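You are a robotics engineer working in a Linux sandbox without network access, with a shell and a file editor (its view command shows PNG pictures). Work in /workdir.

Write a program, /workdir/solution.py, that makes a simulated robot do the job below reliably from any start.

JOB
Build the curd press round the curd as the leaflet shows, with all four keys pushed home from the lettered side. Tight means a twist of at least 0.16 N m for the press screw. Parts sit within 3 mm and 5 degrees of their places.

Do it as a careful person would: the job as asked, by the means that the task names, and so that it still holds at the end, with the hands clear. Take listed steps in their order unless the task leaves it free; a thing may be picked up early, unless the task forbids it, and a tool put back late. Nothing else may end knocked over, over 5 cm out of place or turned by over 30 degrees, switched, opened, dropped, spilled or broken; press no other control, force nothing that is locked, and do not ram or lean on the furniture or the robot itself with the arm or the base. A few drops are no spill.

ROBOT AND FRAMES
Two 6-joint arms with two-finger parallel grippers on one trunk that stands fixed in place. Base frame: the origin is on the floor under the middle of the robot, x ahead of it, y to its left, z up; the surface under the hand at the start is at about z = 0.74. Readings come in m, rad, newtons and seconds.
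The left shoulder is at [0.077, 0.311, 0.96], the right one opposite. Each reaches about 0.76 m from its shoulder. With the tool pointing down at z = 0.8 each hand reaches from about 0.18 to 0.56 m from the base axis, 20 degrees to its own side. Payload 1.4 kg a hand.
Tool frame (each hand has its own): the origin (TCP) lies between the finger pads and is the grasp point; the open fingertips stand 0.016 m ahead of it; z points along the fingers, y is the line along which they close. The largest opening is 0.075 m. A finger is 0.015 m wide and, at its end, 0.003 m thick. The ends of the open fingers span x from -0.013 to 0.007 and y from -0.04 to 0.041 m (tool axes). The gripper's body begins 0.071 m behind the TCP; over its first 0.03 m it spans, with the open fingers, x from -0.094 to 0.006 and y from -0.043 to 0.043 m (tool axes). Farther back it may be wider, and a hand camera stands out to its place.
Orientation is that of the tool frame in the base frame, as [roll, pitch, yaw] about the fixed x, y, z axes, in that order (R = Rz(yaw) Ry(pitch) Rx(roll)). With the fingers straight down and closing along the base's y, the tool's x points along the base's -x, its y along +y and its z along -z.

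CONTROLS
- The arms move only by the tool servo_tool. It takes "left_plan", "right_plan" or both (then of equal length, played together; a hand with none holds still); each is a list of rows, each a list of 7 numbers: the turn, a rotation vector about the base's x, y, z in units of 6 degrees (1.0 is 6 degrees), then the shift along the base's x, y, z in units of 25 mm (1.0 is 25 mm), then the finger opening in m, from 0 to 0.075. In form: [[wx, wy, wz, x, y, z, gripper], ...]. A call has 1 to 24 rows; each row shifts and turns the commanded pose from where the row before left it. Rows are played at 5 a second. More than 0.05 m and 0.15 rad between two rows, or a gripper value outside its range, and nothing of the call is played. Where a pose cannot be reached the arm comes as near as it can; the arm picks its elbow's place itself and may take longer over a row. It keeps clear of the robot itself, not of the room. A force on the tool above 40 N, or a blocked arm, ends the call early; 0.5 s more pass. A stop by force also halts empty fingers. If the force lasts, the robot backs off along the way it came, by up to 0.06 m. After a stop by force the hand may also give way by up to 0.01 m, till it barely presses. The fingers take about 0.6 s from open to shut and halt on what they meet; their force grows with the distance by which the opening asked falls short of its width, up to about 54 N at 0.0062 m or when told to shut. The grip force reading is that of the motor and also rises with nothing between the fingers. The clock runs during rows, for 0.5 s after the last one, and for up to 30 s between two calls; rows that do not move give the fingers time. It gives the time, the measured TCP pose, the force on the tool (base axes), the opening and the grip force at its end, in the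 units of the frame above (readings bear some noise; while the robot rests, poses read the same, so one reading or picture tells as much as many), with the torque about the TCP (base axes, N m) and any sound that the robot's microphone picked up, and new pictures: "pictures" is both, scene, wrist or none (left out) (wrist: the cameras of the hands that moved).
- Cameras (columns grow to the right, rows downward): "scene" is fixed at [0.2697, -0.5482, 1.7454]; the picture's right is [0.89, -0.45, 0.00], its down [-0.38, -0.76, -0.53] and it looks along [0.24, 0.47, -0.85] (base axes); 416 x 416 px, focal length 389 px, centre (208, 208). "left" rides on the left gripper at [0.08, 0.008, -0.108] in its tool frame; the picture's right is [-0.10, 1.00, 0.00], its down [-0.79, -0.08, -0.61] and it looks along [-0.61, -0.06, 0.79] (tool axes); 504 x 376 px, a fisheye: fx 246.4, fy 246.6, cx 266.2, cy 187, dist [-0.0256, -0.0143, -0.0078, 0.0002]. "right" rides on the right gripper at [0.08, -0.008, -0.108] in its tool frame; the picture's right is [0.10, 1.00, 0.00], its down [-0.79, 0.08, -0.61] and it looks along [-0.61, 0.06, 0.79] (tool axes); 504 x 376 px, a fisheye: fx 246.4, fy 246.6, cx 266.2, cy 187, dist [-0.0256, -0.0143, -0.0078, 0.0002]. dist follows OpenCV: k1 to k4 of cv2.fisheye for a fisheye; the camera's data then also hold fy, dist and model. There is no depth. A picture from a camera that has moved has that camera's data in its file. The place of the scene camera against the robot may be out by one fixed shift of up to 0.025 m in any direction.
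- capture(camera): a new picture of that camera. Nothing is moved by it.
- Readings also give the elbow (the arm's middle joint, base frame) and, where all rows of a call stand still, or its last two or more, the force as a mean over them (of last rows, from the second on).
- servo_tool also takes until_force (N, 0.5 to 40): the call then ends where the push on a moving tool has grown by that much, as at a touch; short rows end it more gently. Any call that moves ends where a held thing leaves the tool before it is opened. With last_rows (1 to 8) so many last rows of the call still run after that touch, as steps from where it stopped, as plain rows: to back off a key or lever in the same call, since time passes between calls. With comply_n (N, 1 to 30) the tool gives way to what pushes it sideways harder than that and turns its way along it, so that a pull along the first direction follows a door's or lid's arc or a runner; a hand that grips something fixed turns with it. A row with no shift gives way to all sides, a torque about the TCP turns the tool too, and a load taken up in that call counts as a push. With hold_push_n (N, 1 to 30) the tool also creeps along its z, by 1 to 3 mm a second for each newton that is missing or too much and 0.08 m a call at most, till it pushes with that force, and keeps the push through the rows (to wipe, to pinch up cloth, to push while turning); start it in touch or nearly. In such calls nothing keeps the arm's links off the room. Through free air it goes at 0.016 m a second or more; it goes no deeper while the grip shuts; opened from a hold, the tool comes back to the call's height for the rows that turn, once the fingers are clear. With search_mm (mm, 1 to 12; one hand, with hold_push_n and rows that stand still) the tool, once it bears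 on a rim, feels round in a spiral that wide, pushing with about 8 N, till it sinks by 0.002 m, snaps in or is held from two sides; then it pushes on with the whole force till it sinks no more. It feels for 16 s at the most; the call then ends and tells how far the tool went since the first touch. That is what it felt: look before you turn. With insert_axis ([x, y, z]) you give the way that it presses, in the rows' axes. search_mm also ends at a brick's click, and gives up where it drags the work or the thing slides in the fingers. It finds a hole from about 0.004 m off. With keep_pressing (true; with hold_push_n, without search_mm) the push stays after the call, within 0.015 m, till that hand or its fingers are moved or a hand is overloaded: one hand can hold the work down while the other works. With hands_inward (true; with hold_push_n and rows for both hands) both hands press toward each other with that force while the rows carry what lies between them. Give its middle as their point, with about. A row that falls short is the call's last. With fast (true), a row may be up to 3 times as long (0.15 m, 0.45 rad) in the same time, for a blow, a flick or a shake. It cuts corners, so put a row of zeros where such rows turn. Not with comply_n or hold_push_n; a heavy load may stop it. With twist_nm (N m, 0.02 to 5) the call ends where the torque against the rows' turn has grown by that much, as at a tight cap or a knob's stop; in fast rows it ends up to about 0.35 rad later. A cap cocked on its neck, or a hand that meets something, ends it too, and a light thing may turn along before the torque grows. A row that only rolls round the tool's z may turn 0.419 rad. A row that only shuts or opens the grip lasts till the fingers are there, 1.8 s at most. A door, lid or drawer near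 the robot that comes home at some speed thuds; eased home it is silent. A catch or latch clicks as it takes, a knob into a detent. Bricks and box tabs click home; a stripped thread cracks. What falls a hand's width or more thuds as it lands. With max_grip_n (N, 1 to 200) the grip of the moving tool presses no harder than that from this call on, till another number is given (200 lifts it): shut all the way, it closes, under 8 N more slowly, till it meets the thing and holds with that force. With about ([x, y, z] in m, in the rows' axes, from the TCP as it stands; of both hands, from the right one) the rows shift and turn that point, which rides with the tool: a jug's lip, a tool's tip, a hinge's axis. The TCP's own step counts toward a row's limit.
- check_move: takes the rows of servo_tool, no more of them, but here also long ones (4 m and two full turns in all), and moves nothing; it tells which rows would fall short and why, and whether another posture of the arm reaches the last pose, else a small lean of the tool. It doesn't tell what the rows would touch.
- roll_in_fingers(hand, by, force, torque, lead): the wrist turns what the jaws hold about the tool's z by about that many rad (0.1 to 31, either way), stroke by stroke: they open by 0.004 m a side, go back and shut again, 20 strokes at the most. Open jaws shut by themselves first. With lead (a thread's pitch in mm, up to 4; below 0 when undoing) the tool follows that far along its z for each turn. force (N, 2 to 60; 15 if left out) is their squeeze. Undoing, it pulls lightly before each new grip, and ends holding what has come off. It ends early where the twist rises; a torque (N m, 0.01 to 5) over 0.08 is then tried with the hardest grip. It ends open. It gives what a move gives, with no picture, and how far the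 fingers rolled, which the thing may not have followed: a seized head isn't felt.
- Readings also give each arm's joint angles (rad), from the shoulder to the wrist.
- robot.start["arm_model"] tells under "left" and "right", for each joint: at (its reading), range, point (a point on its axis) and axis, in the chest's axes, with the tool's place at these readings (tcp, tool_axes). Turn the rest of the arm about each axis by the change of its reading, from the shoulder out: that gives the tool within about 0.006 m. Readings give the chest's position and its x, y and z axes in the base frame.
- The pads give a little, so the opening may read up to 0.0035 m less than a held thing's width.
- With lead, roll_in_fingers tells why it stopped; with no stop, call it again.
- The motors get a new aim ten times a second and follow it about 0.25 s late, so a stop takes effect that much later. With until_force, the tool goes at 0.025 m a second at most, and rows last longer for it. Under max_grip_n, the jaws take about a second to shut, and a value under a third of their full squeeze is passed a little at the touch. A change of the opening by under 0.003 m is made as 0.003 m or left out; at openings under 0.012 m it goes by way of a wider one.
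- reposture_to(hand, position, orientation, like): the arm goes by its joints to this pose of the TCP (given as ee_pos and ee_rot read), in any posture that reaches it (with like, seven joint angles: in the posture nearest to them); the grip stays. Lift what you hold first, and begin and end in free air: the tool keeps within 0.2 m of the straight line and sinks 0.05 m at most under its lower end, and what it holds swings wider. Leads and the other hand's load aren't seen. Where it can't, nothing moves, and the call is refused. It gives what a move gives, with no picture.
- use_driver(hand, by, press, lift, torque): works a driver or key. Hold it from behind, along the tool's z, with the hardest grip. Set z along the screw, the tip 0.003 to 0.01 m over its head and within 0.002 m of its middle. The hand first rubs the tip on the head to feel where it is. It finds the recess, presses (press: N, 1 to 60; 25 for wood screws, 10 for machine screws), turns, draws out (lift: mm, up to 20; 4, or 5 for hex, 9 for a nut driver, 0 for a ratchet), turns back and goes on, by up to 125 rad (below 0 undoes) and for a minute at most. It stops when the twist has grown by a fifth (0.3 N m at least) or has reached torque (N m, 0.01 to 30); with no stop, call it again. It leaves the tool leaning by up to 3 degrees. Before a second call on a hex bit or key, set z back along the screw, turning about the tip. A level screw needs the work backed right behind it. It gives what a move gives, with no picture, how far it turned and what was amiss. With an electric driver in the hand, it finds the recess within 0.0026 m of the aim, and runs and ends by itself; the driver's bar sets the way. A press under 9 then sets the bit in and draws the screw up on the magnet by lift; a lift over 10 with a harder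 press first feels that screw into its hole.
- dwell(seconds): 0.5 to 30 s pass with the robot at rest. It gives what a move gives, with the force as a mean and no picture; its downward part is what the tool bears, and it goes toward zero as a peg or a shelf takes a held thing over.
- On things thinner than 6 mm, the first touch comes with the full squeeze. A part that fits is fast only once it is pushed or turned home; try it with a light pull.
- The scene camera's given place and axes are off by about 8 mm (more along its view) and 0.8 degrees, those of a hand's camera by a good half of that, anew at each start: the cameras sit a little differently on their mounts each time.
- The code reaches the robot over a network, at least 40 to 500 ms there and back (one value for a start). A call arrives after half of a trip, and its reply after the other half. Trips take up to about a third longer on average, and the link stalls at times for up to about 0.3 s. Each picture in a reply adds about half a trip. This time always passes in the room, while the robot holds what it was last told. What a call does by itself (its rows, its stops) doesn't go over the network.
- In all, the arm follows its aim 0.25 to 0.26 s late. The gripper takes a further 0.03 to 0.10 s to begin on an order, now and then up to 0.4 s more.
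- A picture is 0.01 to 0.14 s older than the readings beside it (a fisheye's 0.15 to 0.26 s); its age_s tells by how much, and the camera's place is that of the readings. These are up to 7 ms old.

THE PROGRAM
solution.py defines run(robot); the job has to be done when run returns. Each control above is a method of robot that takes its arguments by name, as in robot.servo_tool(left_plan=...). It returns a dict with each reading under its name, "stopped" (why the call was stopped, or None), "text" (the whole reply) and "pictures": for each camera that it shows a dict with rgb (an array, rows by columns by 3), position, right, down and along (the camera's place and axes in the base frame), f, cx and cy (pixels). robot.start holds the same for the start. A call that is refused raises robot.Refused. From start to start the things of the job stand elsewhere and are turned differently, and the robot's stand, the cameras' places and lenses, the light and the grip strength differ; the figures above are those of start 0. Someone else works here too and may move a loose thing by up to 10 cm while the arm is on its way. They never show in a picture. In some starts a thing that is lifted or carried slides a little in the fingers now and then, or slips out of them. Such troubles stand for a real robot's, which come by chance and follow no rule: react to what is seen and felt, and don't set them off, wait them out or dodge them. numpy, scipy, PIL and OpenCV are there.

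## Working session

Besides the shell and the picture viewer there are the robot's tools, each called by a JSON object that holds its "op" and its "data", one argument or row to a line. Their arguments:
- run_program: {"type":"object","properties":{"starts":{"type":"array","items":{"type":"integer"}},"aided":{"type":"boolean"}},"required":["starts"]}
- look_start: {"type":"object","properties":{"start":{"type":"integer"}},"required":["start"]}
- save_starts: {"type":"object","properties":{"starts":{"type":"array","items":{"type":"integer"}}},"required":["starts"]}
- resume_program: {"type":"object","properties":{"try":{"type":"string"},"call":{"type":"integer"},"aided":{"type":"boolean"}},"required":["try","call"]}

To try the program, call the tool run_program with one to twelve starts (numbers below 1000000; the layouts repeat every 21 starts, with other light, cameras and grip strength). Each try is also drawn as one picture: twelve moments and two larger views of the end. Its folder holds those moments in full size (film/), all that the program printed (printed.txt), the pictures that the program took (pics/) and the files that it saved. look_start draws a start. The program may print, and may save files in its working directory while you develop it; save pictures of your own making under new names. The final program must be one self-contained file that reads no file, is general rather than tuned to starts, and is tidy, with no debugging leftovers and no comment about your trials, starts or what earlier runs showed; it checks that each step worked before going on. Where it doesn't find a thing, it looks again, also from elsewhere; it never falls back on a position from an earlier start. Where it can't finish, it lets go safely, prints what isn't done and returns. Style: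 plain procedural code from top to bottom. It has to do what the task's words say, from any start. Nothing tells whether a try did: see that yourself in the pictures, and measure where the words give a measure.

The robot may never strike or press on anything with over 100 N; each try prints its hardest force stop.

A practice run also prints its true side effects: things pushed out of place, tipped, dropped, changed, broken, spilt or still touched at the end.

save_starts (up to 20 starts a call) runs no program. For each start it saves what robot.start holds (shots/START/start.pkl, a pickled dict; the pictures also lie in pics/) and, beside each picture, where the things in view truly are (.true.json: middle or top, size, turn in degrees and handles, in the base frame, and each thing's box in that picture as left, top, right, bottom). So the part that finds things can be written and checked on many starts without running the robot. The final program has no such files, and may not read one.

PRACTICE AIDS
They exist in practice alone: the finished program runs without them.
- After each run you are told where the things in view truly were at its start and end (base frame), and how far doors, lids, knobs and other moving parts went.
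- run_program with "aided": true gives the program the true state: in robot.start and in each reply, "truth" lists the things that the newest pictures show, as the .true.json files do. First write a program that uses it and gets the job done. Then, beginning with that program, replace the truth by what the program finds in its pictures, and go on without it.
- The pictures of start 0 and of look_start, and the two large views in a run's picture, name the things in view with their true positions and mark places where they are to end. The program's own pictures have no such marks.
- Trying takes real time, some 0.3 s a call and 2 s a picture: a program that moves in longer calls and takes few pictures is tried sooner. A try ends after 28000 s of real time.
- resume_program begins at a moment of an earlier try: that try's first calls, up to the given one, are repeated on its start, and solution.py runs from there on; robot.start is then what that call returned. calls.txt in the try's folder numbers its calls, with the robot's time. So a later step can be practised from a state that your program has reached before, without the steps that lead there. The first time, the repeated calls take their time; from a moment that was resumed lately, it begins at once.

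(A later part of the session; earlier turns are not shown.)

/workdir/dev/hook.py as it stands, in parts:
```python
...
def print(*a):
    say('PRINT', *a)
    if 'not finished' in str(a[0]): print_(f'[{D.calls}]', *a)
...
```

{"op": "run_program", "data": {
  "starts": [77,78,80,73,74,75,76,79,81,83],
  "aided": true
}}

```text
start 77: the program ran to its end; ended at 598 s after 338 calls; force stops 0; side effects: none; picture: runs/030_start77/film.png
truly, at the start (base frame, m): press base middle [0.476, 0.005, 0.762], turned 168.0 degrees; drain plate middle [0.446, 0.417, 0.755], turned -77.0 degrees; curd block middle [0.361, 0.459, 0.77], turned -87.0 degrees; grooved board middle [0.576, 0.413, 0.787], turned -86.0 degrees; end board middle [0.587, 0.258, 0.781], turned -86.0 degrees; press upright middle [0.535, -0.239, 0.763], turned 98.0 degrees; grooved board middle [0.521, 0.409, 0.787], turned -86.0 degrees; end board middle [0.532, 0.254, 0.781], turned -86.0 degrees; press upright middle [0.483, -0.239, 0.763], turned 98.0 degrees; long key middle [0.408, -0.16, 0.758], turned -90.0 degrees; long key middle [0.408, -0.21, 0.758], turned -90.0 degrees; short key middle [0.385, -0.26, 0.758], turned -90.0 degrees; short key middle [0.385, -0.31, 0.758], turned -90.0 degrees; press follower middle [0.439, 0.288, 0.765], turned 75.0 degrees; press beam middle [0.624, -0.373, 0.76], turned 95.0 degrees; press screw middle [0.361, -0.388, 0.762], turned 24.0 degrees
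truly, at the end (base frame, m): press base middle [0.423, 0.002, 0.762], turned -14.0 degrees; drain plate middle [0.422, 0.002, 0.787], turned 165.0 degrees; curd block middle [0.421, 0.002, 0.813], turned 166.0 degrees; grooved board middle [0.432, 0.038, 0.81], turned 166.0 degrees; end board middle [0.374, 0.015, 0.816], turned 76.0 degrees; press upright middle [0.535, -0.239, 0.763], turned 98.0 degrees; grooved board middle [0.414, -0.034, 0.81], turned -14.0 degrees; end board middle [0.471, -0.011, 0.816], turned -104.0 degrees; press upright middle [0.483, -0.239, 0.763], turned 98.0 degrees; long key middle [0.408, -0.16, 0.758], turned -90.0 degrees; long key middle [0.408, -0.21, 0.758], turned -90.0 degrees; short key middle [0.385, -0.26, 0.758], turned -90.0 degrees; short key middle [0.385, -0.31, 0.758], turned -90.0 degrees; press follower middle [0.44, 0.287, 0.765], turned 75.0 degrees; thrust pad middle [0.632, 0.353, 0.749], turned 101.0 degrees; press beam middle [0.624, -0.373, 0.76], turned 95.0 degrees
[336] The press is not finished: dev stop. Not in place: follower, pad, long key, long key, short key, short key, upright, upright, beam, screw. The screw is not tight.
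ba89 pl49 cu35 si49 si48 en124 en130 calls 338 t 598 real 1264

start 78: the program ran to its end; ended at 643 s after 329 calls; force stops 0; side effects: none; picture: runs/030_start78/film.png
truly, at the start (base frame, m): press base middle [0.509, -0.06, 0.762], turned 6.0 degrees; drain plate middle [0.462, 0.383, 0.755], turned -88.0 degrees; curd block middle [0.357, 0.401, 0.77], turned -85.0 degrees; grooved board middle [0.584, 0.367, 0.787], turned -88.0 degrees; end board middle [0.59, 0.212, 0.781], turned -88.0 degrees; press upright middle [0.522, -0.3, 0.763], turned 111.0 degrees; grooved board middle [0.53, 0.365, 0.787], turned -88.0 degrees; end board middle [0.535, 0.21, 0.781], turned -88.0 degrees; press upright middle [0.471, -0.309, 0.763], turned 111.0 degrees; long key middle [0.384, -0.243, 0.758], turned -80.0 degrees; long key middle [0.392, -0.293, 0.758], turned -80.0 degrees; short key middle [0.378, -0.346, 0.758], turned -80.0 degrees; short key middle [0.386, -0.395, 0.758], turned -80.0 degrees; press follower middle [0.463, 0.217, 0.765], turned -43.0 degrees; thrust pad middle [0.384, 0.297, 0.759], turned -106.0 degrees; press beam middle [0.584, -0.326, 0.761], turned -80.0 degrees
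truly, at the end (base frame, m): press base middle [0.417, 0.008, 0.762], turned -13.0 degrees; curd block middle [0.417, 0.006, 0.813], turned 167.0 degrees; grooved board middle [0.426, 0.044, 0.81], turned 167.0 degrees; end board middle [0.613, 0.111, 0.745], turned 140.0 degrees; press upright middle [0.522, -0.3, 0.763], turned 111.0 degrees; grooved board middle [0.408, -0.029, 0.81], turned -14.0 degrees; end board middle [0.465, -0.004, 0.816], turned -104.0 degrees; press upright middle [0.471, -0.309, 0.763], turned 111.0 degrees; long key middle [0.384, -0.243, 0.758], turned -80.0 degrees; long key middle [0.392, -0.293, 0.758], turned -80.0 degrees; short key middle [0.378, -0.346, 0.758], turned -80.0 degrees; short key middle [0.386, -0.395, 0.758], turned -80.0 degrees; press follower middle [0.463, 0.217, 0.765], turned -43.0 degrees; thrust pad middle [0.384, 0.297, 0.759], turned -106.0 degrees; press beam middle [0.584, -0.326, 0.761], turned -80.0 degrees; press screw middle [0.43, -0.444, 0.762], turned -173.0 degrees
[327] The press is not finished: dev stop. Not in place: end board, follower, pad, long key, long key, short key, short key, upright, upright, beam, screw. The screw is not tight.
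ba39 pl44 cu36 si44 si42 en177 GAVEUP en194 calls 329 t 643 real 1342

start 80: the program ran to its end; ended at 637 s after 315 calls; force stops 0; side effects: none; picture: runs/030_start80/film.png
truly, at the start (base frame, m): press base middle [0.497, -0.082, 0.762], turned -29.0 degrees; drain plate middle [0.453, 0.371, 0.755], turned -85.0 degrees; curd block middle [0.366, 0.359, 0.77], turned 6.0 degrees; grooved board middle [0.609, 0.3, 0.787], turned -88.0 degrees; end board middle [0.614, 0.145, 0.781], turned -88.0 degrees; press upright middle [0.54, -0.362, 0.763], turned 89.0 degrees; grooved board middle [0.554, 0.298, 0.787], turned -88.0 degrees; end board middle [0.559, 0.143, 0.781], turned -88.0 degrees; press upright middle [0.488, -0.36, 0.763], turned 89.0 degrees; long key middle [0.416, -0.279, 0.758], turned -92.0 degrees; long key middle [0.414, -0.329, 0.758], turned -92.0 degrees; short key middle [0.39, -0.378, 0.758], turned -92.0 degrees; short key middle [0.388, -0.428, 0.758], turned -92.0 degrees; press follower middle [0.49, 0.191, 0.765], turned -88.0 degrees; thrust pad middle [0.402, 0.108, 0.759], turned -8.0 degrees; press beam middle [0.536, -0.504, 0.761], turned 171.0 degrees
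truly, at the end (base frame, m): press base middle [0.428, -0.011, 0.762], turned -14.0 degrees; curd block middle [0.427, -0.012, 0.813], turned -14.0 degrees; grooved board middle [0.437, 0.025, 0.81], turned 166.0 degrees; end board middle [0.496, 0.078, 0.753], turned -104.0 degrees; press upright middle [0.54, -0.362, 0.763], turned 89.0 degrees; grooved board middle [0.42, -0.048, 0.81], turned -14.0 degrees; end board middle [0.477, -0.023, 0.816], turned -103.0 degrees; press upright middle [0.488, -0.36, 0.763], turned 89.0 degrees; long key middle [0.416, -0.279, 0.758], turned -92.0 degrees; long key middle [0.414, -0.329, 0.758], turned -92.0 degrees; short key middle [0.39, -0.378, 0.758], turned -92.0 degrees; short key middle [0.388, -0.428, 0.758], turned -92.0 degrees; press follower middle [0.487, 0.193, 0.765], turned -87.0 degrees; thrust pad middle [0.4, 0.107, 0.759], turned -6.0 degrees; press beam middle [0.536, -0.504, 0.761], turned 171.0 degrees; press screw middle [0.381, -0.531, 0.762], turned -114.0 degrees
[313] The press is not finished: dev stop. Not in place: end board, follower, pad, long key, long key, short key, short key, upright, upright, beam, screw. The screw is not tight.
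ba30 pl40 cu47 si48 si71 en160 GAVEUP en177 calls 315 t 637 real 1347

start 73: the program ran to its end; ended at 771 s after 371 calls; force stops 0; side effects: none; picture: runs/030_start73/film.png
truly, at the start (base frame, m): press base middle [0.501, -0.039, 0.762], turned -15.0 degrees; drain plate middle [0.437, 0.379, 0.755], turned -74.0 degrees; curd block middle [0.328, 0.368, 0.767], turned -95.0 degrees; grooved board middle [0.59, 0.35, 0.787], turned -90.0 degrees; end board middle [0.59, 0.195, 0.781], turned -90.0 degrees; press upright middle [0.534, -0.295, 0.763], turned 96.0 degrees; grooved board middle [0.535, 0.35, 0.787], turned -90.0 degrees; end board middle [0.535, 0.195, 0.781], turned -90.0 degrees; press upright middle [0.482, -0.292, 0.763], turned 96.0 degrees; long key middle [0.411, -0.21, 0.758], turned -93.0 degrees; long key middle [0.409, -0.26, 0.758], turned -93.0 degrees; short key middle [0.383, -0.308, 0.758], turned -93.0 degrees; short key middle [0.381, -0.358, 0.758], turned -93.0 degrees; press follower middle [0.645, 0.149, 0.761], turned 95.0 degrees; thrust pad middle [0.394, 0.174, 0.759], turned -148.0 degrees; press beam middle [0.589, -0.334, 0.761], turned -93.0 degrees
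truly, at the end (base frame, m): press base middle [0.427, 0.0, 0.762], turned -14.0 degrees; curd block middle [0.427, -0.001, 0.813], turned 166.0 degrees; grooved board middle [0.436, 0.036, 0.81], turned 166.0 degrees; end board middle [0.578, 0.072, 0.745], turned 166.0 degrees; press upright middle [0.534, -0.295, 0.763], turned 96.0 degrees; grooved board middle [0.418, -0.037, 0.81], turned -14.0 degrees; end board middle [0.475, -0.013, 0.816], turned 76.0 degrees; press upright middle [0.482, -0.292, 0.763], turned 96.0 degrees; long key middle [0.411, -0.21, 0.758], turned -93.0 degrees; long key middle [0.409, -0.26, 0.758], turned -93.0 degrees; short key middle [0.383, -0.308, 0.758], turned -93.0 degrees; short key middle [0.381, -0.358, 0.758], turned -93.0 degrees; press follower middle [0.644, 0.149, 0.761], turned 95.0 degrees; thrust pad middle [0.392, 0.173, 0.759], turned -148.0 degrees; press beam middle [0.589, -0.334, 0.761], turned -93.0 degrees; press screw middle [0.376, -0.454, 0.762], turned -102.0 degrees
[369] The press is not finished: dev stop. Not in place: end board, follower, pad, long key, long key, short key, short key, upright, upright, beam, screw. The screw is not tight.
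ba28 pl46 cu53 si64 si46 en300 GAVEUP en177 calls 371 t 770 real 1517

start 74: the program ran to its end; ended at 706 s after 381 calls; force stops 0; side effects: none; picture: runs/030_start74/film.png
truly, at the start (base frame, m): press base middle [0.433, -0.081, 0.762], turned -164.0 degrees; drain plate middle [0.468, 0.32, 0.755], turned -90.0 degrees; curd block middle [0.346, 0.393, 0.768], turned 107.0 degrees; grooved board middle [0.59, 0.3, 0.787], turned -90.0 degrees; end board middle [0.59, 0.145, 0.781], turned -90.0 degrees; press upright middle [0.536, -0.36, 0.763], turned 86.0 degrees; grooved board middle [0.535, 0.3, 0.787], turned -90.0 degrees; end board middle [0.535, 0.145, 0.781], turned -90.0 degrees; press upright middle [0.486, -0.347, 0.763], turned 86.0 degrees; long key middle [0.432, -0.253, 0.758], turned -104.0 degrees; long key middle [0.42, -0.301, 0.758], turned -104.0 degrees; short key middle [0.385, -0.344, 0.758], turned -104.0 degrees; short key middle [0.373, -0.392, 0.758], turned -104.0 degrees; press follower middle [0.468, 0.195, 0.765], turned -90.0 degrees; thrust pad middle [0.641, 0.271, 0.749], turned 92.0 degrees; press beam middle [0.582, -0.409, 0.761], turned -104.0 degrees
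truly, at the end (base frame, m): press base middle [0.42, -0.013, 0.762], turned -17.0 degrees; curd block middle [0.419, -0.015, 0.813], turned -17.0 degrees; grooved board middle [0.431, 0.023, 0.81], turned 163.0 degrees; end board middle [0.582, 0.048, 0.763], turned 156.0 degrees; press upright middle [0.536, -0.36, 0.763], turned 86.0 degrees; grooved board middle [0.409, -0.049, 0.81], turned -17.0 degrees; end board middle [0.628, 0.1, 0.781], turned -100.0 degrees; press upright middle [0.486, -0.347, 0.763], turned 86.0 degrees; long key middle [0.432, -0.253, 0.758], turned -104.0 degrees; long key middle [0.42, -0.301, 0.758], turned -104.0 degrees; short key middle [0.385, -0.344, 0.758], turned -104.0 degrees; short key middle [0.373, -0.392, 0.758], turned -104.0 degrees; press follower middle [0.56, 0.132, 0.765], turned -100.0 degrees; thrust pad middle [0.749, 0.249, 0.749], turned 80.0 degrees; press beam middle [0.582, -0.409, 0.761], turned -104.0 degrees; press screw middle [0.368, -0.456, 0.782], turned -14.0 degrees
[379] The press is not finished: dev stop. Not in place: end board, end board, follower, pad, long key, long key, short key, short key, upright, upright, beam, screw. The screw is not tight.
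ba44 pl42 cu37 si47 si43 GAVEUP en293 GAVEUP en150 calls 381 t 706 real 1430

start 75: the program ran to its end; ended at 519 s after 316 calls; force stops 0; side effects: none; picture: runs/030_start75/film.png
truly, at the start (base frame, m): press base middle [0.523, 0.059, 0.762], turned -165.0 degrees; drain plate middle [0.408, 0.432, 0.755], turned -96.0 degrees; curd block middle [0.281, 0.44, 0.77], turned 13.0 degrees; grooved board middle [0.528, 0.399, 0.787], turned -96.0 degrees; end board middle [0.511, 0.245, 0.781], turned -96.0 degrees; press upright middle [0.478, -0.256, 0.763], turned 109.0 degrees; grooved board middle [0.473, 0.405, 0.787], turned -96.0 degrees; end board middle [0.457, 0.251, 0.781], turned -96.0 degrees; press upright middle [0.426, -0.258, 0.763], turned 109.0 degrees; long key middle [0.348, -0.182, 0.758], turned -88.0 degrees; long key middle [0.35, -0.232, 0.758], turned -88.0 degrees; short key middle [0.329, -0.283, 0.758], turned -88.0 degrees; short key middle [0.331, -0.333, 0.758], turned -88.0 degrees; press follower middle [0.311, 0.333, 0.765], turned -117.0 degrees; thrust pad middle [0.566, 0.193, 0.749], turned 85.0 degrees; press beam middle [0.536, -0.29, 0.761], turned -88.0 degrees
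truly, at the end (base frame, m): press base middle [0.422, 0.0, 0.762], turned -15.0 degrees; drain plate middle [0.423, 0.0, 0.787], turned 165.0 degrees; curd block middle [0.422, 0.0, 0.813], turned -15.0 degrees; grooved board middle [0.432, 0.036, 0.81], turned 165.0 degrees; end board middle [0.374, 0.014, 0.816], turned 74.0 degrees; press upright middle [0.478, -0.256, 0.763], turned 109.0 degrees; grooved board middle [0.412, -0.036, 0.81], turned -15.0 degrees; end board middle [0.47, -0.013, 0.816], turned 75.0 degrees; press upright middle [0.426, -0.258, 0.763], turned 109.0 degrees; long key middle [0.348, -0.182, 0.758], turned -88.0 degrees; long key middle [0.35, -0.232, 0.758], turned -88.0 degrees; short key middle [0.329, -0.283, 0.758], turned -88.0 degrees; short key middle [0.331, -0.333, 0.758], turned -88.0 degrees; press follower middle [0.31, 0.333, 0.765], turned -117.0 degrees; thrust pad middle [0.566, 0.193, 0.749], turned 85.0 degrees; press beam middle [0.536, -0.29, 0.761], turned -88.0 degrees
[314] The press is not finished: dev stop. Not in place: follower, pad, long key, long key, short key, short key, upright, upright, beam, screw. The screw is not tight.
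ba81 pl50 cu31 si43 si41 en130 en98 calls 316 t 519 real 1129

start 76: the program ran to its end; ended at 773 s after 338 calls; force stops 0; side effects: none; picture: runs/030_start76/film.png
truly, at the start (base frame, m): press base middle [0.522, 0.031, 0.762], turned 103.0 degrees; drain plate middle [0.418, 0.42, 0.755], turned -90.0 degrees; curd block middle [0.319, 0.465, 0.77], turned -104.0 degrees; grooved board middle [0.54, 0.4, 0.787], turned -90.0 degrees; end board middle [0.54, 0.245, 0.781], turned -90.0 degrees; press upright middle [0.485, -0.239, 0.763], turned 104.0 degrees; grooved board middle [0.485, 0.4, 0.787], turned -90.0 degrees; end board middle [0.485, 0.245, 0.781], turned -90.0 degrees; press upright middle [0.433, -0.239, 0.763], turned 104.0 degrees; long key middle [0.358, -0.16, 0.758], turned -90.0 degrees; long key middle [0.358, -0.21, 0.758], turned -90.0 degrees; short key middle [0.335, -0.26, 0.758], turned -90.0 degrees; short key middle [0.335, -0.31, 0.758], turned -90.0 degrees; press follower middle [0.411, 0.272, 0.765], turned 127.0 degrees; thrust pad middle [0.328, 0.211, 0.759], turned -152.0 degrees; press beam middle [0.542, -0.275, 0.761], turned -90.0 degrees
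truly, at the end (base frame, m): press base middle [0.419, 0.002, 0.762], turned -15.0 degrees; curd block middle [0.418, 0.001, 0.813], turned 165.0 degrees; grooved board middle [0.429, 0.038, 0.81], turned 165.0 degrees; end board middle [0.37, 0.014, 0.816], turned 75.0 degrees; press upright middle [0.485, -0.239, 0.763], turned 104.0 degrees; grooved board middle [0.409, -0.035, 0.81], turned -15.0 degrees; end board middle [0.468, -0.011, 0.816], turned 75.0 degrees; press upright middle [0.433, -0.239, 0.763], turned 104.0 degrees; long key middle [0.358, -0.16, 0.758], turned -90.0 degrees; long key middle [0.358, -0.21, 0.758], turned -90.0 degrees; short key middle [0.335, -0.26, 0.758], turned -90.0 degrees; short key middle [0.335, -0.31, 0.758], turned -90.0 degrees; press follower middle [0.411, 0.272, 0.765], turned 127.0 degrees; thrust pad middle [0.328, 0.211, 0.759], turned -152.0 degrees; press beam middle [0.542, -0.275, 0.761], turned -90.0 degrees; press screw middle [0.426, -0.387, 0.762], turned -14.0 degrees
[336] The press is not finished: dev stop. Not in place: follower, pad, long key, long key, short key, short key, upright, upright, beam, screw. The screw is not tight.
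ba51 pl61 cu45 si63 si58 en236 en173 calls 338 t 773 real 1508

start 79: the program ran to its end; ended at 603 s after 312 calls; force stops 0; side effects: none; picture: runs/030_start79/film.png
truly, at the start (base frame, m): press base middle [0.474, -0.009, 0.762], turned -89.0 degrees; drain plate middle [0.3, 0.26, 0.755], turned 156.0 degrees; curd block middle [0.322, 0.405, 0.77], turned 74.0 degrees; grooved board middle [0.539, 0.358, 0.787], turned -89.0 degrees; end board middle [0.542, 0.203, 0.781], turned -89.0 degrees; press upright middle [0.473, -0.272, 0.763], turned 102.0 degrees; grooved board middle [0.484, 0.357, 0.787], turned -89.0 degrees; end board middle [0.487, 0.202, 0.781], turned -89.0 degrees; press upright middle [0.421, -0.273, 0.763], turned 102.0 degrees; long key middle [0.345, -0.196, 0.758], turned -89.0 degrees; long key middle [0.346, -0.246, 0.758], turned -89.0 degrees; short key middle [0.324, -0.296, 0.758], turned -89.0 degrees; short key middle [0.325, -0.346, 0.758], turned -89.0 degrees; press follower middle [0.419, 0.251, 0.765], turned -89.0 degrees; thrust pad middle [0.412, 0.172, 0.759], turned -166.0 degrees; press beam middle [0.557, -0.353, 0.761], turned -99.0 degrees
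truly, at the end (base frame, m): press base middle [0.414, -0.002, 0.762], turned -15.0 degrees; curd block middle [0.415, -0.002, 0.813], turned -14.0 degrees; grooved board middle [0.423, 0.035, 0.81], turned 165.0 degrees; end board middle [0.365, 0.011, 0.816], turned -104.0 degrees; press upright middle [0.473, -0.272, 0.763], turned 102.0 degrees; grooved board middle [0.405, -0.038, 0.81], turned -14.0 degrees; end board middle [0.462, -0.014, 0.816], turned -105.0 degrees; press upright middle [0.421, -0.273, 0.763], turned 102.0 degrees; long key middle [0.345, -0.196, 0.758], turned -89.0 degrees; long key middle [0.346, -0.246, 0.758], turned -89.0 degrees; short key middle [0.324, -0.296, 0.758], turned -89.0 degrees; short key middle [0.325, -0.346, 0.758], turned -89.0 degrees; press follower middle [0.419, 0.251, 0.765], turned -89.0 degrees; thrust pad middle [0.412, 0.172, 0.759], turned -167.0 degrees; press beam middle [0.557, -0.353, 0.761], turned -99.0 degrees; press screw middle [0.312, -0.426, 0.762], turned 2.0 degrees
[310] The press is not finished: dev stop. Not in place: follower, pad, long key, long key, short key, short key, upright, upright, beam, screw. The screw is not tight.
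ba34 pl45 cu62 si58 si57 en142 en147 calls 312 t 603 real 1248

start 81: the program ran to its end; ended at 734 s after 359 calls; force stops 0; side effects: none; picture: runs/030_start81/film.png
truly, at the start (base frame, m): press base middle [0.516, 0.077, 0.762], turned 37.0 degrees; drain plate middle [0.507, 0.465, 0.755], turned -90.0 degrees; curd block middle [0.381, 0.36, 0.77], turned -78.0 degrees; grooved board middle [0.629, 0.445, 0.787], turned -90.0 degrees; end board middle [0.629, 0.29, 0.781], turned -90.0 degrees; press upright middle [0.58, -0.215, 0.763], turned 97.0 degrees; grooved board middle [0.574, 0.445, 0.787], turned -90.0 degrees; end board middle [0.574, 0.29, 0.781], turned -90.0 degrees; press upright middle [0.528, -0.209, 0.763], turned 97.0 degrees; long key middle [0.463, -0.122, 0.758], turned -97.0 degrees; long key middle [0.457, -0.172, 0.758], turned -97.0 degrees; short key middle [0.428, -0.219, 0.758], turned -97.0 degrees; short key middle [0.423, -0.268, 0.758], turned -97.0 degrees; press follower middle [0.48, 0.338, 0.765], turned -3.0 degrees; thrust pad middle [0.52, 0.255, 0.759], turned -10.0 degrees; press beam middle [0.632, -0.258, 0.761], turned -97.0 degrees
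truly, at the end (base frame, m): press base middle [0.463, -0.004, 0.762], turned -10.0 degrees; curd block middle [0.463, -0.004, 0.813], turned 170.0 degrees; grooved board middle [0.47, 0.032, 0.81], turned 170.0 degrees; end board middle [0.615, 0.132, 0.745], turned 142.0 degrees; press upright middle [0.58, -0.215, 0.763], turned 97.0 degrees; grooved board middle [0.456, -0.041, 0.81], turned -10.0 degrees; end board middle [0.512, -0.014, 0.816], turned 79.0 degrees; press upright middle [0.528, -0.209, 0.763], turned 97.0 degrees; long key middle [0.463, -0.122, 0.758], turned -97.0 degrees; long key middle [0.457, -0.172, 0.758], turned -97.0 degrees; short key middle [0.428, -0.219, 0.758], turned -97.0 degrees; short key middle [0.423, -0.268, 0.758], turned -97.0 degrees; press follower middle [0.468, 0.363, 0.765], turned -12.0 degrees; thrust pad middle [0.491, 0.276, 0.759], turned -22.0 degrees; press beam middle [0.632, -0.258, 0.761], turned -97.0 degrees; press screw middle [0.478, -0.348, 0.762], turned 128.0 degrees
[357] The press is not finished: dev stop. Not in place: end board, follower, pad, long key, long key, short key, short key, upright, upright, beam, screw. The screw is not tight.
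ba37 pl54 cu48 si92 si107 en169 GAVEUP en173 calls 359 t 734 real 1422

start 83: the program ran to its end; ended at 690 s after 366 calls; force stops 0; side effects: none; picture: runs/030_start83/film.png
truly, at the start (base frame, m): press base middle [0.436, -0.067, 0.762], turned -46.0 degrees; drain plate middle [0.468, 0.32, 0.755], turned -90.0 degrees; curd block middle [0.332, 0.363, 0.769], turned 126.0 degrees; grooved board middle [0.59, 0.3, 0.787], turned -90.0 degrees; end board middle [0.59, 0.145, 0.781], turned -90.0 degrees; press upright middle [0.524, -0.345, 0.763], turned 101.0 degrees; grooved board middle [0.535, 0.3, 0.787], turned -90.0 degrees; end board middle [0.535, 0.145, 0.781], turned -90.0 degrees; press upright middle [0.472, -0.344, 0.763], turned 101.0 degrees; long key middle [0.399, -0.263, 0.758], turned -92.0 degrees; long key middle [0.398, -0.313, 0.758], turned -92.0 degrees; short key middle [0.373, -0.362, 0.758], turned -92.0 degrees; short key middle [0.372, -0.412, 0.758], turned -92.0 degrees; press follower middle [0.468, 0.195, 0.765], turned -90.0 degrees; thrust pad middle [0.352, 0.119, 0.759], turned -54.0 degrees; press beam middle [0.58, -0.383, 0.761], turned -92.0 degrees
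truly, at the end (base frame, m): press base middle [0.412, -0.012, 0.762], turned -15.0 degrees; curd block middle [0.413, -0.013, 0.813], turned 165.0 degrees; grooved board middle [0.422, 0.023, 0.81], turned 165.0 degrees; end board middle [0.567, 0.034, 0.775], turned 1.0 degrees; press upright middle [0.524, -0.345, 0.763], turned 101.0 degrees; grooved board middle [0.402, -0.049, 0.81], turned -15.0 degrees; end board middle [0.46, -0.025, 0.816], turned 75.0 degrees; press upright middle [0.472, -0.344, 0.763], turned 101.0 degrees; long key middle [0.399, -0.263, 0.758], turned -92.0 degrees; long key middle [0.398, -0.313, 0.758], turned -92.0 degrees; short key middle [0.373, -0.362, 0.758], turned -92.0 degrees; short key middle [0.372, -0.412, 0.758], turned -92.0 degrees; press follower middle [0.468, 0.196, 0.765], turned -89.0 degrees; thrust pad middle [0.353, 0.118, 0.759], turned -53.0 degrees; press beam middle [0.58, -0.383, 0.761], turned -92.0 degrees; press screw middle [0.437, -0.495, 0.762], turned -32.0 degrees
[364] The press is not finished: dev stop. Not in place: end board, follower, pad, long key, long key, short key, short key, upright, upright, beam, screw. The screw is not tight.
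ba30 pl53 cu34 si56 si46 en143 GAVEUP en278 calls 366 t 690 real 1388
```

```bash
cd /workdir; for s in 77 78 80 73 74 75 76 79 81 83; do echo "== $s"; grep -E "PRINT|EXAMINE|STOPPED|fits False|FORCED|GAVE|find end|plan end" runs/030_start$s/log.txt | grep -v "not finished" | cut -c1-170 | awk '{ $2=""; print }' | head -40; done
```

```text
== 77
18  PRINT Trying again: the base is not where it was
193  plan end board left -0.32 direct pt [ 0. 0. 60.] lean 18 skew 0 seat [469. -14. 785.]
205  plan end board left -0.02 direct pt [ 0.23 -0.78 61.55] lean 18 skew 0 seat [469. -14. 785.]
207  FORCED DROP end board 0 of 13
209  PRINT Trying again: the end board slipped out of the fingers
214  find end board False 0.39 False
216  find end board False 0.43 False
218  find end board False 0.0 False
220  find end board False 0.0 False
224  find end board False 0.43 False
226  find end board True 0.63 [531. 249. 781.]
226  plan end board left -0.32 direct pt [ 0. 0. 60.] lean 18 skew 0 seat [469. -14. 785.]
237  plan end board left -0.08 direct pt [ 0.02 0.31 60.32] lean 18 skew 0 seat [469. -14. 785.]
261  plan end board left -0.67 direct pt [ 0. 0. 60.] lean 14 skew 6 seat [373. 11. 785.]
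274  plan end board left -0.84 direct pt [ 0.21 0.28 56.46] lean 13 skew 0 seat [373. 11. 785.]
276  FORCED DROP end board 8 of 15
278  PRINT Trying again: the end board slipped out of the fingers
282  find end board True 0.62 [447. 141. 745.]
282  plan end board left -3.35 staging pt [-6.5 0. 52. ] lean 30 skew 180 seat [388. 359. 750.]
292  plan end board left -0.85 staging pt [-5.56 -0.19 52.27] lean 29 skew 0 seat [388. 359. 750.]
301  plan end board left -0.2 direct pt [ 0. 0. 60.] lean 12 skew 0 seat [373. 11. 785.]
311  plan end board left -0.04 direct pt [-0.06 0.89 60.23] lean 12 skew 0 seat [373. 11. 785.]
== 78
20  PRINT Trying again: the base is not where it was
163  plan end board left -0.21 direct pt [ 0. 0. 60.] lean 12 skew 0 seat [464. -14. 786.]
174  plan end board left -0.01 direct pt [ 0.11 -0.14 61.31] lean 12 skew 0 seat [464. -14. 786.]
176  FORCED DROP end board 6 of 13
178  PRINT Trying again: the end board slipped out of the fingers
183  find end board True 0.79 [575. 95. 745.]
183  plan end board left -7.29 staging pt [-6.5 0. 40. ] lean 12 skew 0 seat [443. 342. 755.]
197  plan end board left -4.72 staging pt [-8.31 -0.16 40.88] lean 11 skew 0 seat [464. 363. 755.]
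205  plan end board left -3.17 staging pt [-6.5 0. 52. ] lean 24 skew 180 seat [428. 320. 750.]
216  plan end board left -1.01 staging pt [-7.35 0.08 53.35] lean 24 skew 0 seat [428. 320. 750.]
224  plan end board left -0.19 direct pt [ 0. 0. 60.] lean 6 skew 0 seat [466. -15. 786.]
234  plan end board left -0.01 direct pt [-0.05 -0.27 60.06] lean 6 skew 0 seat [466. -15. 786.]
261  plan end board left -0.74 direct pt [ 0. 0. 60.] lean 14 skew 6 seat [369. 9. 785.]
273  plan end board left -1.03 direct pt [ 0.05 1.65 56.08] lean 14 skew 0 seat [369. 9. 785.]
274  FORCED DROP end board 4 of 15
276  PRINT Trying again: the end board slipped out of the fingers
280  find end board False 0.43 False
282  find end board False 0.44 False
284  find end board False 0.55 False
286  find end board True 0.58 [614. 97. 746.]
286  PRINT Trying again: no hand can take the end board to its place
290  find end board True 0.61 [614. 97. 745.]
290  PRINT Trying again: no hand can take the end board to its place
294  find end board True 0.64 [614. 97. 745.]
294  PRINT Trying again: no hand can take the end board to its place
298  find end board True 0.66 [614. 97. 745.]
298  PRINT Trying again: no hand can take the end board to its place
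302  find end board True 0.73 [614. 97. 746.]
302  PRINT Trying again: no hand can take the end board to its place
306  find end board True 0.6 [614. 97. 746.]
306  PRINT Trying again: no hand can take the end board to its place
310  find end board True 0.6 [614. 97. 746.]
310  PRINT Trying again: no hand can take the end board to its place
314  find end board True 0.71 [615. 98. 746.]
314  PRINT Trying again: no hand can take the end board to its place
319  find end board True 0.67 [614. 97. 745.]
319  PRINT Trying again: no hand can take the end board to its place
323  find end board True 0.6 [614. 97. 746.]
323  PRINT Trying again: no hand can take the end board to its place
327  find end board True 0.63 [614. 97. 746.]
== 80
174  plan end board left -1.24 direct pt [ 0. 0. 58.] lean 23 skew 0 seat [470. -22. 785.]
184  plan end board left -0.67 direct pt [ 0.2 -0.38 59.99] lean 24 skew 0 seat [469. -22. 786.]
186  FORCED DROP end board 7 of 12
188  PRINT Trying again: the end board slipped out of the fingers
193  find end board True 0.76 [623. 47. 750.]
193  plan end board left -4.17 staging pt [-6.5 0. 52. ] lean 35 skew 0 seat [ 376. -125. 740.]
204  plan end board left -1.5 staging pt [-7.94 0.51 52.83] lean 34 skew 0 seat [ 376. -125. 740.]
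216  plan end board right -0.41 direct pt [ 0. 0. 60.] lean 18 skew 0 seat [471. -22. 786.]
227  plan end board right -0.07 direct pt [-0.05 0.24 60.88] lean 18 skew 0 seat [471. -22. 786.]
254  plan end board left -1.44 direct pt [ 0. 0. 60.] lean 27 skew 12 seat [374. 3. 786.]
266  plan end board left -0.13 direct pt [ 0.02 -0.08 61.58] lean 27 skew 0 seat [374. 3. 785.]
268  FORCED DROP end board 7 of 14
269  PRINT Trying again: the left arm cannot reach far enough
273  find end board True 0.67 [492. 77. 753.]
273  PRINT Trying again: no hand can take the end board to its place
277  find end board True 0.76 [493. 77. 751.]
277  PRINT Trying again: no hand can take the end board to its place
281  find end board True 0.76 [493. 77. 752.]
281  PRINT Trying again: no hand can take the end board to its place
285  find end board True 0.8 [492. 78. 752.]
285  PRINT Trying again: no hand can take the end board to its place
289  find end board True 0.77 [492. 78. 753.]
289  PRINT Trying again: no hand can take the end board to its place
293  find end board True 0.8 [492. 78. 753.]
293  PRINT Trying again: no hand can take the end board to its place
297  find end board True 0.74 [492. 78. 753.]
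297  PRINT Trying again: no hand can take the end board to its place
301  find end board True 0.74 [493. 77. 752.]
301  PRINT Trying again: no hand can take the end board to its place
305  find end board True 0.69 [493. 78. 753.]
305  PRINT Trying again: no hand can take the end board to its place
309  find end board True 0.78 [492. 78. 753.]
309  PRINT Trying again: no hand can take the end board to its place
313  find end board True 0.76 [493. 78. 753.]
313  PRINT Trying again: no hand can take the end board to its place
313  GAVE UP the end board could not be put in its place
== 73
165  plan end board left -0.65 direct pt [ 0. 0. 60.] lean 24 skew 0 seat [478. -15. 785.]
175  plan end board left -0.63 direct pt [ 0.33 -0.05 61.06] lean 24 skew 0 seat [478. -15. 785.]
176  FORCED DROP end board 6 of 12
178  PRINT Trying again: the end board slipped out of the fingers
183  find end board False 0.0 False
185  find end board False 0.01 False
187  find end board False 0.33 False
189  find end board True 0.38 [ 274. -491. 771.]
189  plan end board right -0.52 direct pt [ 0. 0. 60.] lean 24 skew 0 seat [479. -15. 785.]
197  PRINT Trying again: the fingers missed the end board
201  find end board False 0.5 False
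203  find end board False 0.5 False
205  find end board False 0.5 False
207  find end board True 0.5 [ 261. -497. 771.]
207  plan end board right -1.11 direct pt [ 0. 0. 60.] lean 24 skew 0 seat [479. -15. 785.]
212  PRINT Trying again: the end board is not where it was
216  find end board False 0.38 False
218  find end board False 0.37 False
220  find end board False 0.36 False
222  find end board False 0.37 False
226  find end board False 0.48 False
228  find end board False 0.48 False
230  find end board True 0.48 [272. 342. 771.]
230  plan end board left -0.62 direct pt [ 0. 0. 60.] lean 24 skew 0 seat [479. -15. 785.]
232  PRINT Trying again: the end board lies otherwise than was thought
232  plan end board left -0.64 direct pt [ 0. 0. 60.] lean 24 skew 0 seat [479. -15. 785.]
241  PRINT Trying again: the fingers missed the end board
245  find end board True 0.59 [569. 269. 755.]
245  plan end board left -4.05 staging pt [-6.5 0. 52. ] lean 30 skew 0 seat [451. 374. 750.]
247  PRINT Trying again: the end board lies otherwise than was thought
247  plan end board left -4.23 staging pt [-6.5 0. 52. ] lean 30 skew 0 seat [451. 374. 750.]
250  PRINT Trying again: the end board is not where it was
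254  find end board True 0.64 [566. 272. 755.]
254  plan end board left -4.73 staging pt [-6.5 0. 40. ] lean 48 skew 0 seat [539. 276. 750.]
264  plan end board left -1.58 staging pt [-6.07 -0.18 39.23] lean 48 skew 0 seat [539. 276. 750.]
273  plan end board left -1.01 direct pt [ 0. 0. 60.] lean 42 skew 0 seat [479. -15. 785.]
282  plan end board left -0.88 direct pt [ 0.9 1.23 59.06] lean 42 skew 0 seat [479. -15. 785.]
311  plan end board left -1.12 direct pt [ 0. 0. 60.] lean 19 skew 6 seat [382. 11. 785.]
322  plan end board left -0.45 direct pt [-0.05 -1.53 65.09] lean 19 skew 0 seat [382. 11. 785.]
324  FORCED DROP end board 4 of 14
== 74
158  plan end board left -0.33 direct pt [ 0. 0. 60.] lean 12 skew 0 seat [470. -19. 785.]
168  plan end board left -0.02 direct pt [ 0.22 -3.6 70.54] lean 12 skew 0 seat [470. -19. 785.]
170  FORCED DROP end board 1 of 12
172  PRINT Trying again: the end board slipped out of the fingers
177  find end board False 0.41 False
179  find end board False 0.41 False
181  find end board False 0.47 False
183  find end board True 0.43 [ 282. -171. 771.]
183  plan end board right -0.39 direct pt [ 0. 0. 60.] lean 18 skew 0 seat [470. -18. 786.]
191  PRINT Trying again: the fingers missed the end board
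195  find end board False 0.37 False
197  find end board False 0.35 False
199  find end board False 0.37 False
201  find end board False 0.37 False
205  find end board False 0.54 False
207  find end board False 0.3 False
209  find end board False 0.31 False
209  PRINT Trying again: the end board is nowhere to be seen
213  find end board False 0.37 False
215  find end board False 0.38 False
217  find end board False 0.37 False
219  find end board True 0.37 [516. 132. 780.]
219  plan end board left -0.32 direct pt [ 0. 0. 60.] lean 15 skew 0 seat [470. -18. 785.]
222  PRINT Trying again: the end board is not where it was
226  find end board False 0.42 False
228  find end board False 0.0 False
230  find end board False 0.0 False
232  find end board False 0.32 False
236  find end board False 0.5 False
238  find end board False 0.5 False
240  find end board True 0.39 [ 254. -381. 771.]
240  plan end board right -0.39 direct pt [ 0. 0. 60.] lean 18 skew 0 seat [470. -18. 785.]
243  PRINT Trying again: the end board is not where it was
247  find end board True 0.56 [ 269. -193. 771.]
247  plan end board right -0.6 direct pt [ 0. 0. 60.] lean 18 skew 0 seat [470. -18. 785.]
249  PRINT Trying again: the end board lies otherwise than was thought
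249  plan end board right -0.48 direct pt [ 0. 0. 60.] lean 19 skew 0 seat [470. -18. 785.]
257  PRINT Trying again: the fingers missed the end board
261  find end board False 0.4 False
263  find end board False 0.44 False
== 75
179  plan end board left -0.24 direct pt [ 0. 0. 60.] lean 12 skew 0 seat [469. -16. 785.]
192  plan end board left -0.06 direct pt [-0.03 0.7 60.34] lean 12 skew 0 seat [469. -16. 785.]
194  FORCED DROP end board 9 of 18
196  PRINT Trying again: the end board slipped out of the fingers
200  find end board True 0.66 [547. 67. 745.]
200  plan end board left -3.53 staging pt [-6.5 0. 52. ] lean 30 skew 0 seat [369. 349. 750.]
213  plan end board left -0.9 staging pt [-7.62 -0.13 52.84] lean 29 skew 0 seat [388. 359. 750.]
222  plan end board left -0.25 direct pt [ 0. 0. 60.] lean 12 skew 0 seat [469. -16. 785.]
232  plan end board left -0.13 direct pt [-0.15 -1.58 59.66] lean 12 skew 0 seat [469. -16. 785.]
256  plan end board left -0.19 direct pt [ 0. 0. 60.] lean 12 skew 0 seat [372. 10. 785.]
268  plan end board left -0.04 direct pt [ 0.2 -0.66 59.92] lean 12 skew 0 seat [372. 10. 785.]
270  FORCED DROP end board 3 of 19
272  PRINT Trying again: the end board slipped out of the fingers
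276  find end board True 0.69 [495. 105. 771.]
276  plan end board left -0.19 direct pt [ 0. 0. 60.] lean 12 skew 0 seat [372. 10. 785.]
287  plan end board left -0.02 direct pt [ 0.04 -0.02 60.13] lean 12 skew 0 seat [372. 10. 785.]
== 76
164  plan end board left -0.32 direct pt [ 0. 0. 60.] lean 18 skew 0 seat [469. -12. 785.]
174  plan end board left -0.06 direct pt [ 0.04 -0.26 60.77] lean 18 skew 0 seat [469. -12. 785.]
176  FORCED DROP end board 5 of 13
178  PRINT Trying again: the end board slipped out of the fingers
183  find end board True 0.75 [542. 117. 745.]
183  plan end board left -7.11 staging pt [-6.5 0. 40. ] lean 12 skew 180 seat [390. 393. 755.]
194  plan end board left -5.5 staging pt [-1.95 -0.04 41.87] lean 12 skew 0 seat [385. 371. 758.]
204  plan end board left -3.33 staging pt [-6.5 0. 52. ] lean 24 skew 0 seat [391. 407. 750.]
214  plan end board left -1.01 staging pt [-5.09 0.13 52.75] lean 24 skew 0 seat [368. 401. 750.]
223  plan end board left -0.32 direct pt [ 0. 0. 60.] lean 18 skew 0 seat [470. -13. 785.]
233  plan end board left -0.08 direct pt [-0.08 0.85 60.68] lean 18 skew 0 seat [470. -13. 785.]
260  plan end board left -0.27 direct pt [ 0. 0. 60.] lean 12 skew 0 seat [373. 13. 785.]
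273  plan end board left -0.1 direct pt [ 0.08 0.05 60.23] lean 12 skew 0 seat [373. 13. 785.]
275  FORCED DROP end board 8 of 14
277  PRINT Trying again: the end board slipped out of the fingers
281  find end board True 0.86 [429. 137. 745.]
281  plan end board left -3.49 staging pt [-6.5 0. 40. ] lean 36 skew 0 seat [388. 359. 750.]
290  plan end board left -0.9 staging pt [-5.84 -0.17 41.14] lean 34 skew 0 seat [388. 359. 750.]
299  plan end board left -0.27 direct pt [ 0. 0. 60.] lean 12 skew 0 seat [373. 12. 785.]
309  plan end board left -0.11 direct pt [-0.02 0.24 60.16] lean 12 skew 0 seat [373. 12. 785.]
== 79
167  plan end board left -0.43 direct pt [ 0. 0. 60.] lean 24 skew 0 seat [468. -14. 785.]
179  plan end board left -0.09 direct pt [-0.04 -0.82 60.5 ] lean 24 skew 0 seat [468. -14. 785.]
181  FORCED DROP end board 0 of 12
183  PRINT Trying again: the end board slipped out of the fingers
188  find end board False 0.32 False
190  find end board False 0.32 False
192  find end board False 0.0 False
194  find end board False 0.0 False
198  find end board True 0.65 [493. 197. 781.]
198  plan end board left -0.43 direct pt [ 0. 0. 60.] lean 24 skew 0 seat [469. -13. 785.]
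208  plan end board left -0.14 direct pt [ 0.12 -0.05 60.1 ] lean 24 skew 0 seat [469. -13. 785.]
235  plan end board left -0.31 direct pt [ 0. 0. 60.] lean 18 skew 0 seat [372. 13. 785.]
246  plan end board left -0.06 direct pt [ 0.31 -1.32 60.69] lean 18 skew 0 seat [372. 13. 785.]
247  FORCED DROP end board 8 of 13
249  PRINT Trying again: the end board slipped out of the fingers
253  find end board True 0.64 [609. 411. 750.]
253  PRINT Trying again: no hand can take the end board to its place
257  find end board True 0.64 [611. 413. 745.]
257  plan end board left -3.44 staging pt [-6.5 0. 52. ] lean 30 skew 180 seat [388. 359. 750.]
267  plan end board left -1.04 staging pt [-5.78 -0.02 52.12] lean 30 skew 0 seat [388. 359. 750.]
277  plan end board left -0.43 direct pt [ 0. 0. 60.] lean 12 skew 0 seat [372. 13. 785.]
287  plan end board left -0.3 direct pt [-0.05 -1.06 61.03] lean 12 skew 0 seat [372. 13. 785.]
== 81
161  STOPPED stopped in row 5 (left hand): the held thing left the tool; the commanded pose is now the measured one
163  PRINT Trying again: the side board slipped out of the fingers
213  plan end board left -2.06 staging pt [ 0. 0. 56.] lean 6 skew 6 seat [419. 155. 740.]
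215  PRINT Trying again: the end board lies otherwise than was thought
215  plan end board left -1.47 direct pt [ 0. 12. 60.] lean 30 skew 0 seat [520. -10. 786.]
226  plan end board left -0.78 direct pt [ 0.03 11.79 58.73] lean 32 skew 0 seat [520. -10. 786.]
228  FORCED DROP end board 0 of 20
230  PRINT Trying again: the end board slipped out of the fingers
234  find end board True 0.66 [563. 304. 781.]
234  plan end board left -1.31 direct pt [ 0. 0. 60.] lean 48 skew 0 seat [519. -10. 785.]
249  plan end board left -1.76 staging pt [ 0.05 -1.49 56.29] lean 49 skew 0 seat [378. 150. 740.]
260  plan end board right -0.76 direct pt [ 0. 0. 60.] lean 30 skew 0 seat [520. -10. 785.]
272  plan end board right -0.95 direct pt [ 0.13 0.34 58.57] lean 30 skew 0 seat [519. -10. 785.]
296  plan end board left -1.73 direct pt [ 0. 0. 58.] lean 25 skew 18 seat [421. 7. 785.]
300  PRINT Trying again: the end board lies otherwise than was thought
300  plan end board left -1.28 direct pt [ 0. 0. 60.] lean 23 skew 12 seat [421. 7. 785.]
313  plan end board left -0.43 direct pt [ 0. -0.3 58.02] lean 21 skew 0 seat [421. 7. 785.]
315  FORCED DROP end board 6 of 20
317  PRINT Trying again: the end board slipped out of the fingers
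321  find end board True 0.84 [622. 136. 745.]
321  PRINT Trying again: no hand can take the end board to its place
325  find end board True 0.86 [622. 136. 745.]
325  PRINT Trying again: no hand can take the end board to its place
329  find end board True 0.86 [622. 136. 745.]
329  PRINT Trying again: no hand can take the end board to its place
333  find end board True 0.85 [622. 136. 745.]
333  PRINT Trying again: no hand can take the end board to its place
337  find end board True 0.85 [622. 136. 745.]
337  PRINT Trying again: no hand can take the end board to its place
341  find end board True 0.86 [622. 136. 745.]
341  PRINT Trying again: no hand can take the end board to its place
345  find end board True 0.86 [622. 136. 745.]
345  PRINT Trying again: no hand can take the end board to its place
349  find end board True 0.69 [623. 137. 745.]
349  PRINT Trying again: no hand can take the end board to its place
353  find end board True 0.84 [623. 137. 745.]
353  PRINT Trying again: no hand can take the end board to its place
357  find end board True 0.86 [622. 136. 745.]
357  PRINT Trying again: no hand can take the end board to its place
357  GAVE UP the end board could not be put in its place
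== 83
157  plan end board left -0.35 direct pt [ 0. 0. 60.] lean 12 skew 0 seat [468. -32. 785.]
167  plan end board left -0.13 direct pt [ 0.38 -0.57 62.49] lean 12 skew 0 seat [468. -32. 785.]
169  FORCED DROP end board 5 of 12
171  PRINT Trying again: the end board slipped out of the fingers
176  find end board True 0.78 [550. 72. 752.]
176  plan end board left -3.1 staging pt [-6.5 0. 40. ] lean 31 skew 0 seat [442. 292. 750.]
186  plan end board left -0.98 staging pt [-6.61 0.14 39.85] lean 30 skew 0 seat [442. 292. 750.]
196  plan end board left -0.34 direct pt [ 0. 0. 60.] lean 12 skew 0 seat [468. -31. 785.]
206  plan end board left -0.21 direct pt [-0.23 0.27 61.38] lean 12 skew 0 seat [468. -32. 785.]
232  plan end board left -0.92 direct pt [ 0. 0. 58.] lean 19 skew 6 seat [372. -6. 786.]
244  plan end board left -1.05 direct pt [-0.01 0.03 56.39] lean 19 skew 0 seat [372. -6. 785.]
246  FORCED DROP end board 3 of 14
248  PRINT Trying again: the end board slipped out of the fingers
253  find end board False 0.47 False
255  find end board False 0.5 False
257  find end board False 0.39 False
259  find end board True 0.37 [ 270. -394. 771.]
259  plan end board right -0.43 direct pt [ 0. 0. 60.] lean 24 skew 0 seat [371. -6. 785.]
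262  PRINT Trying again: the end board is not where it was
266  find end board False 0.46 False
268  find end board False 0.44 False
270  find end board False 0.46 False
272  find end board True 0.45 [ 267. -393. 771.]
272  plan end board right -1.27 direct pt [ 0. 0. 60.] lean 48 skew 0 seat [371. -6. 785.]
274  PRINT Trying again: the end board lies otherwise than was thought
274  plan end board right -1.13 direct pt [ 0. 0. 60.] lean 28 skew 0 seat [371. -6. 785.]
278  PRINT Trying again: the end board lies otherwise than was thought
278  plan end board right -0.63 direct pt [ 0. 0. 60.] lean 28 skew 0 seat [371. -6. 785.]
282  PRINT Trying again: the end board lies otherwise than was thought
282  plan end board right -0.76 direct pt [ 0. 0. 60.] lean 30 skew 0 seat [371. -6. 785.]
284  PRINT Trying again: the end board lies otherwise than was thought
284  plan end board right -0.9 direct pt [ 0. 0. 60.] lean 26 skew 6 seat [371. -6. 785.]
292  PRINT Trying again: the fingers missed the end board
296  find end board False 0.39 False
298  find end board False 0.42 False
300  find end board False 0.42 False
302  find end board True 0.42 [ 259. -433. 746.]
302  plan end board right -3.23 staging pt [ 6.5 0. 52. ] lean 26 skew 180 seat [400. 178. 750.]
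305  PRINT Trying again: the end board is not where it was
309  find end board False 0.41 False
```

```bash
cd /workdir && for s in 77 78 80 73 74 75 76 79 81 83; do echo "== $s"; grep "CURD" runs/030_start$s/log.txt | grep -v "T?" | python3 -c "
import sys,re,collections
import numpy as np
d=collections.defaultdict(list)
for l in sys.stdin:
    m=re.search(r'CURD (\d+) T \[(.*?)\] est \[(.*?)\] tilt (\S+) yaw (\S+)',l)
    if m: d[int(m[1])].append([*map(float,m[2].split()),*map(float,m[3].split()),float(m[5])])
for k,v in d.items():
    v=np.array(v); print('  ',k,len(v),'first',v[0,:2],'last',v[-1,:2],'est',v[-1,3:5],'yaw',(v[-1,6]+90)%180-90)
"; done
```

```text
== 77
   3 2 first [-2.  -0.7] last [-2.  -0.7] est [-2.   0.3] yaw 0.0
   4 11 first [-2.  -0.7] last [-1.3  0.6] est [-1.8  0.1] yaw 0.0
   5 11 first [-1.3  0.6] last [-2.  -0.7] est [-1.4  0.3] yaw 0.0
   6 22 first [-2.  -0.7] last [-2.  -0.6] est [-1.3  0.1] yaw 0.0
   7 21 first [-2.  -0.7] last [-2.  -0.7] est [-1.2 -0.1] yaw 0.0
== 78
   3 2 first [ 0.4 -0.9] last [ 0.4 -0.9] est [ 1.2 -0.3] yaw 0.0
   4 11 first [ 0.4 -0.9] last [0.1 0.1] est [1.  0.3] yaw 0.0
   5 11 first [0.1 0.1] last [ 0.5 -1.8] est [0.9 0.1] yaw 0.0
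   6 26 first [ 0.5 -1.8] last [ 0.6 -1.9] est [0.7 0.1] yaw 0.0
   7 28 first [ 0.6 -1.9] last [ 0.6 -2. ] est [0.7 0. ] yaw 0.0
== 80
   3 2 first [-0.4  1.1] last [-0.4  1.1] est [-0.9  0.6] yaw 1.0
   4 11 first [-0.4  1.1] last [-0.4  1.1] est [-1.3  0.6] yaw 0.0
   5 15 first [-0.4  1.1] last [-0.8 -1.1] est [-1.1  0.4] yaw 0.0
   6 21 first [-0.8 -1.1] last [-0.7 -1. ] est [-0.8  0. ] yaw 0.0
   7 25 first [-0.8 -1.1] last [-0.7 -1.2] est [-0.8 -0.1] yaw 0.0
== 73
   3 2 first [0.9 0.3] last [0.8 0.3] est [0.9 0.5] yaw 0.0
   4 13 first [0.8 0.3] last [0.5 1.3] est [0.5 0.7] yaw 0.0
   5 11 first [0.5 1.3] last [ 0.1 -0.9] est [0.6 0.6] yaw 0.0
   6 51 first [ 0.1 -0.9] last [ 0.2 -0.9] est [0.5 0.5] yaw 0.0
   7 25 first [ 0.2 -0.9] last [ 0.3 -0.9] est [0.6 0.5] yaw 0.0
== 74
   3 2 first [-1.  -0.2] last [-1.  -0.2] est [-0.9  0.4] yaw 0.0
   4 11 first [-1.  -0.2] last [-0.3  1. ] est [-1.1  0.4] yaw 0.0
   5 11 first [-0.3  1. ] last [-0.4 -2.1] est [-0.9  0.3] yaw 0.0
   6 63 first [-0.4 -2.2] last [-0.4 -2.3] est [-0.9  0.3] yaw 0.0
   7 23 first [-0.4 -2.3] last [-0.5 -2.3] est [-0.9  0.3] yaw 0.0
== 75
   3 2 first [-0.3  1. ] last [-0.4  1. ] est [-0.5  0.3] yaw 0.0
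   4 11 first [-0.4  1. ] last [-0.4  1. ] est [-0.7  0.5] yaw 0.0
   5 13 first [-0.4  1. ] last [-0.2  0. ] est [-0.5  0.7] yaw 0.0
   6 21 first [-0.2  0. ] last [-0.1 -0.1] est [-0.2  0.4] yaw 0.0
   7 16 first [-0.1 -0.1] last [-0.2 -0.1] est [-0.2  0.2] yaw 0.0
== 76
   3 2 first [-1.1 -0.2] last [-1.1 -0.2] est [-1.2  0.3] yaw 0.0
   4 11 first [-1.1 -0.2] last [-1.5  0.8] est [-1.   0.6] yaw 0.0
   5 11 first [-1.5  0.8] last [-1.  -1.2] est [-1.1  0.6] yaw 0.0
   6 26 first [-0.9 -1.2] last [-0.8 -1.1] est [-1.   0.5] yaw 0.0
   7 21 first [-0.8 -1.1] last [-0.7 -1.2] est [-0.9  0.3] yaw 0.0
== 79
   3 2 first [0.7 1.1] last [0.7 1.1] est [0.5 0.9] yaw 1.0
   4 13 first [0.7 1.1] last [0.6 1.1] est [0.6 0.8] yaw 1.0
   5 11 first [0.6 1.1] last [ 1.1 -0.8] est [0.8 0.7] yaw 1.0
   6 21 first [ 1.1 -0.8] last [0.9 0.2] est [0.8 0.4] yaw 1.0
   7 23 first [0.9 0.1] last [0.9 0.1] est [0.8 0.3] yaw 1.0
== 81
   3 2 first [ 1.1 -0. ] last [ 1. -0.] est [1.  2.2] yaw 0.0
   4 16 first [ 1.1 -0. ] last [0.8 1. ] est [0.2 0.6] yaw 0.0
   5 19 first [0.8 1. ] last [1.  0.1] est [0.6 0.8] yaw 0.0
   6 22 first [1.  0.1] last [ 0.  -0.1] est [0.6 0.8] yaw 0.0
   7 25 first [ 0.  -0.1] last [ 0.  -0.2] est [0.6 0.8] yaw 0.0
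== 83
   3 2 first [1.  0.2] last [1.  0.2] est [0.5 1.1] yaw 1.0
   4 13 first [1.  0.2] last [0.7 1.1] est [0.4 1.1] yaw 1.0
   5 11 first [0.7 1.1] last [ 1.2 -0.8] est [0.7 1.1] yaw 0.0
   6 21 first [ 1.2 -0.7] last [ 1.2 -0.7] est [0.9 0.7] yaw 0.0
   7 55 first [ 1.2 -0.7] last [ 1.2 -0.6] est [0.9 0.7] yaw 0.0
```

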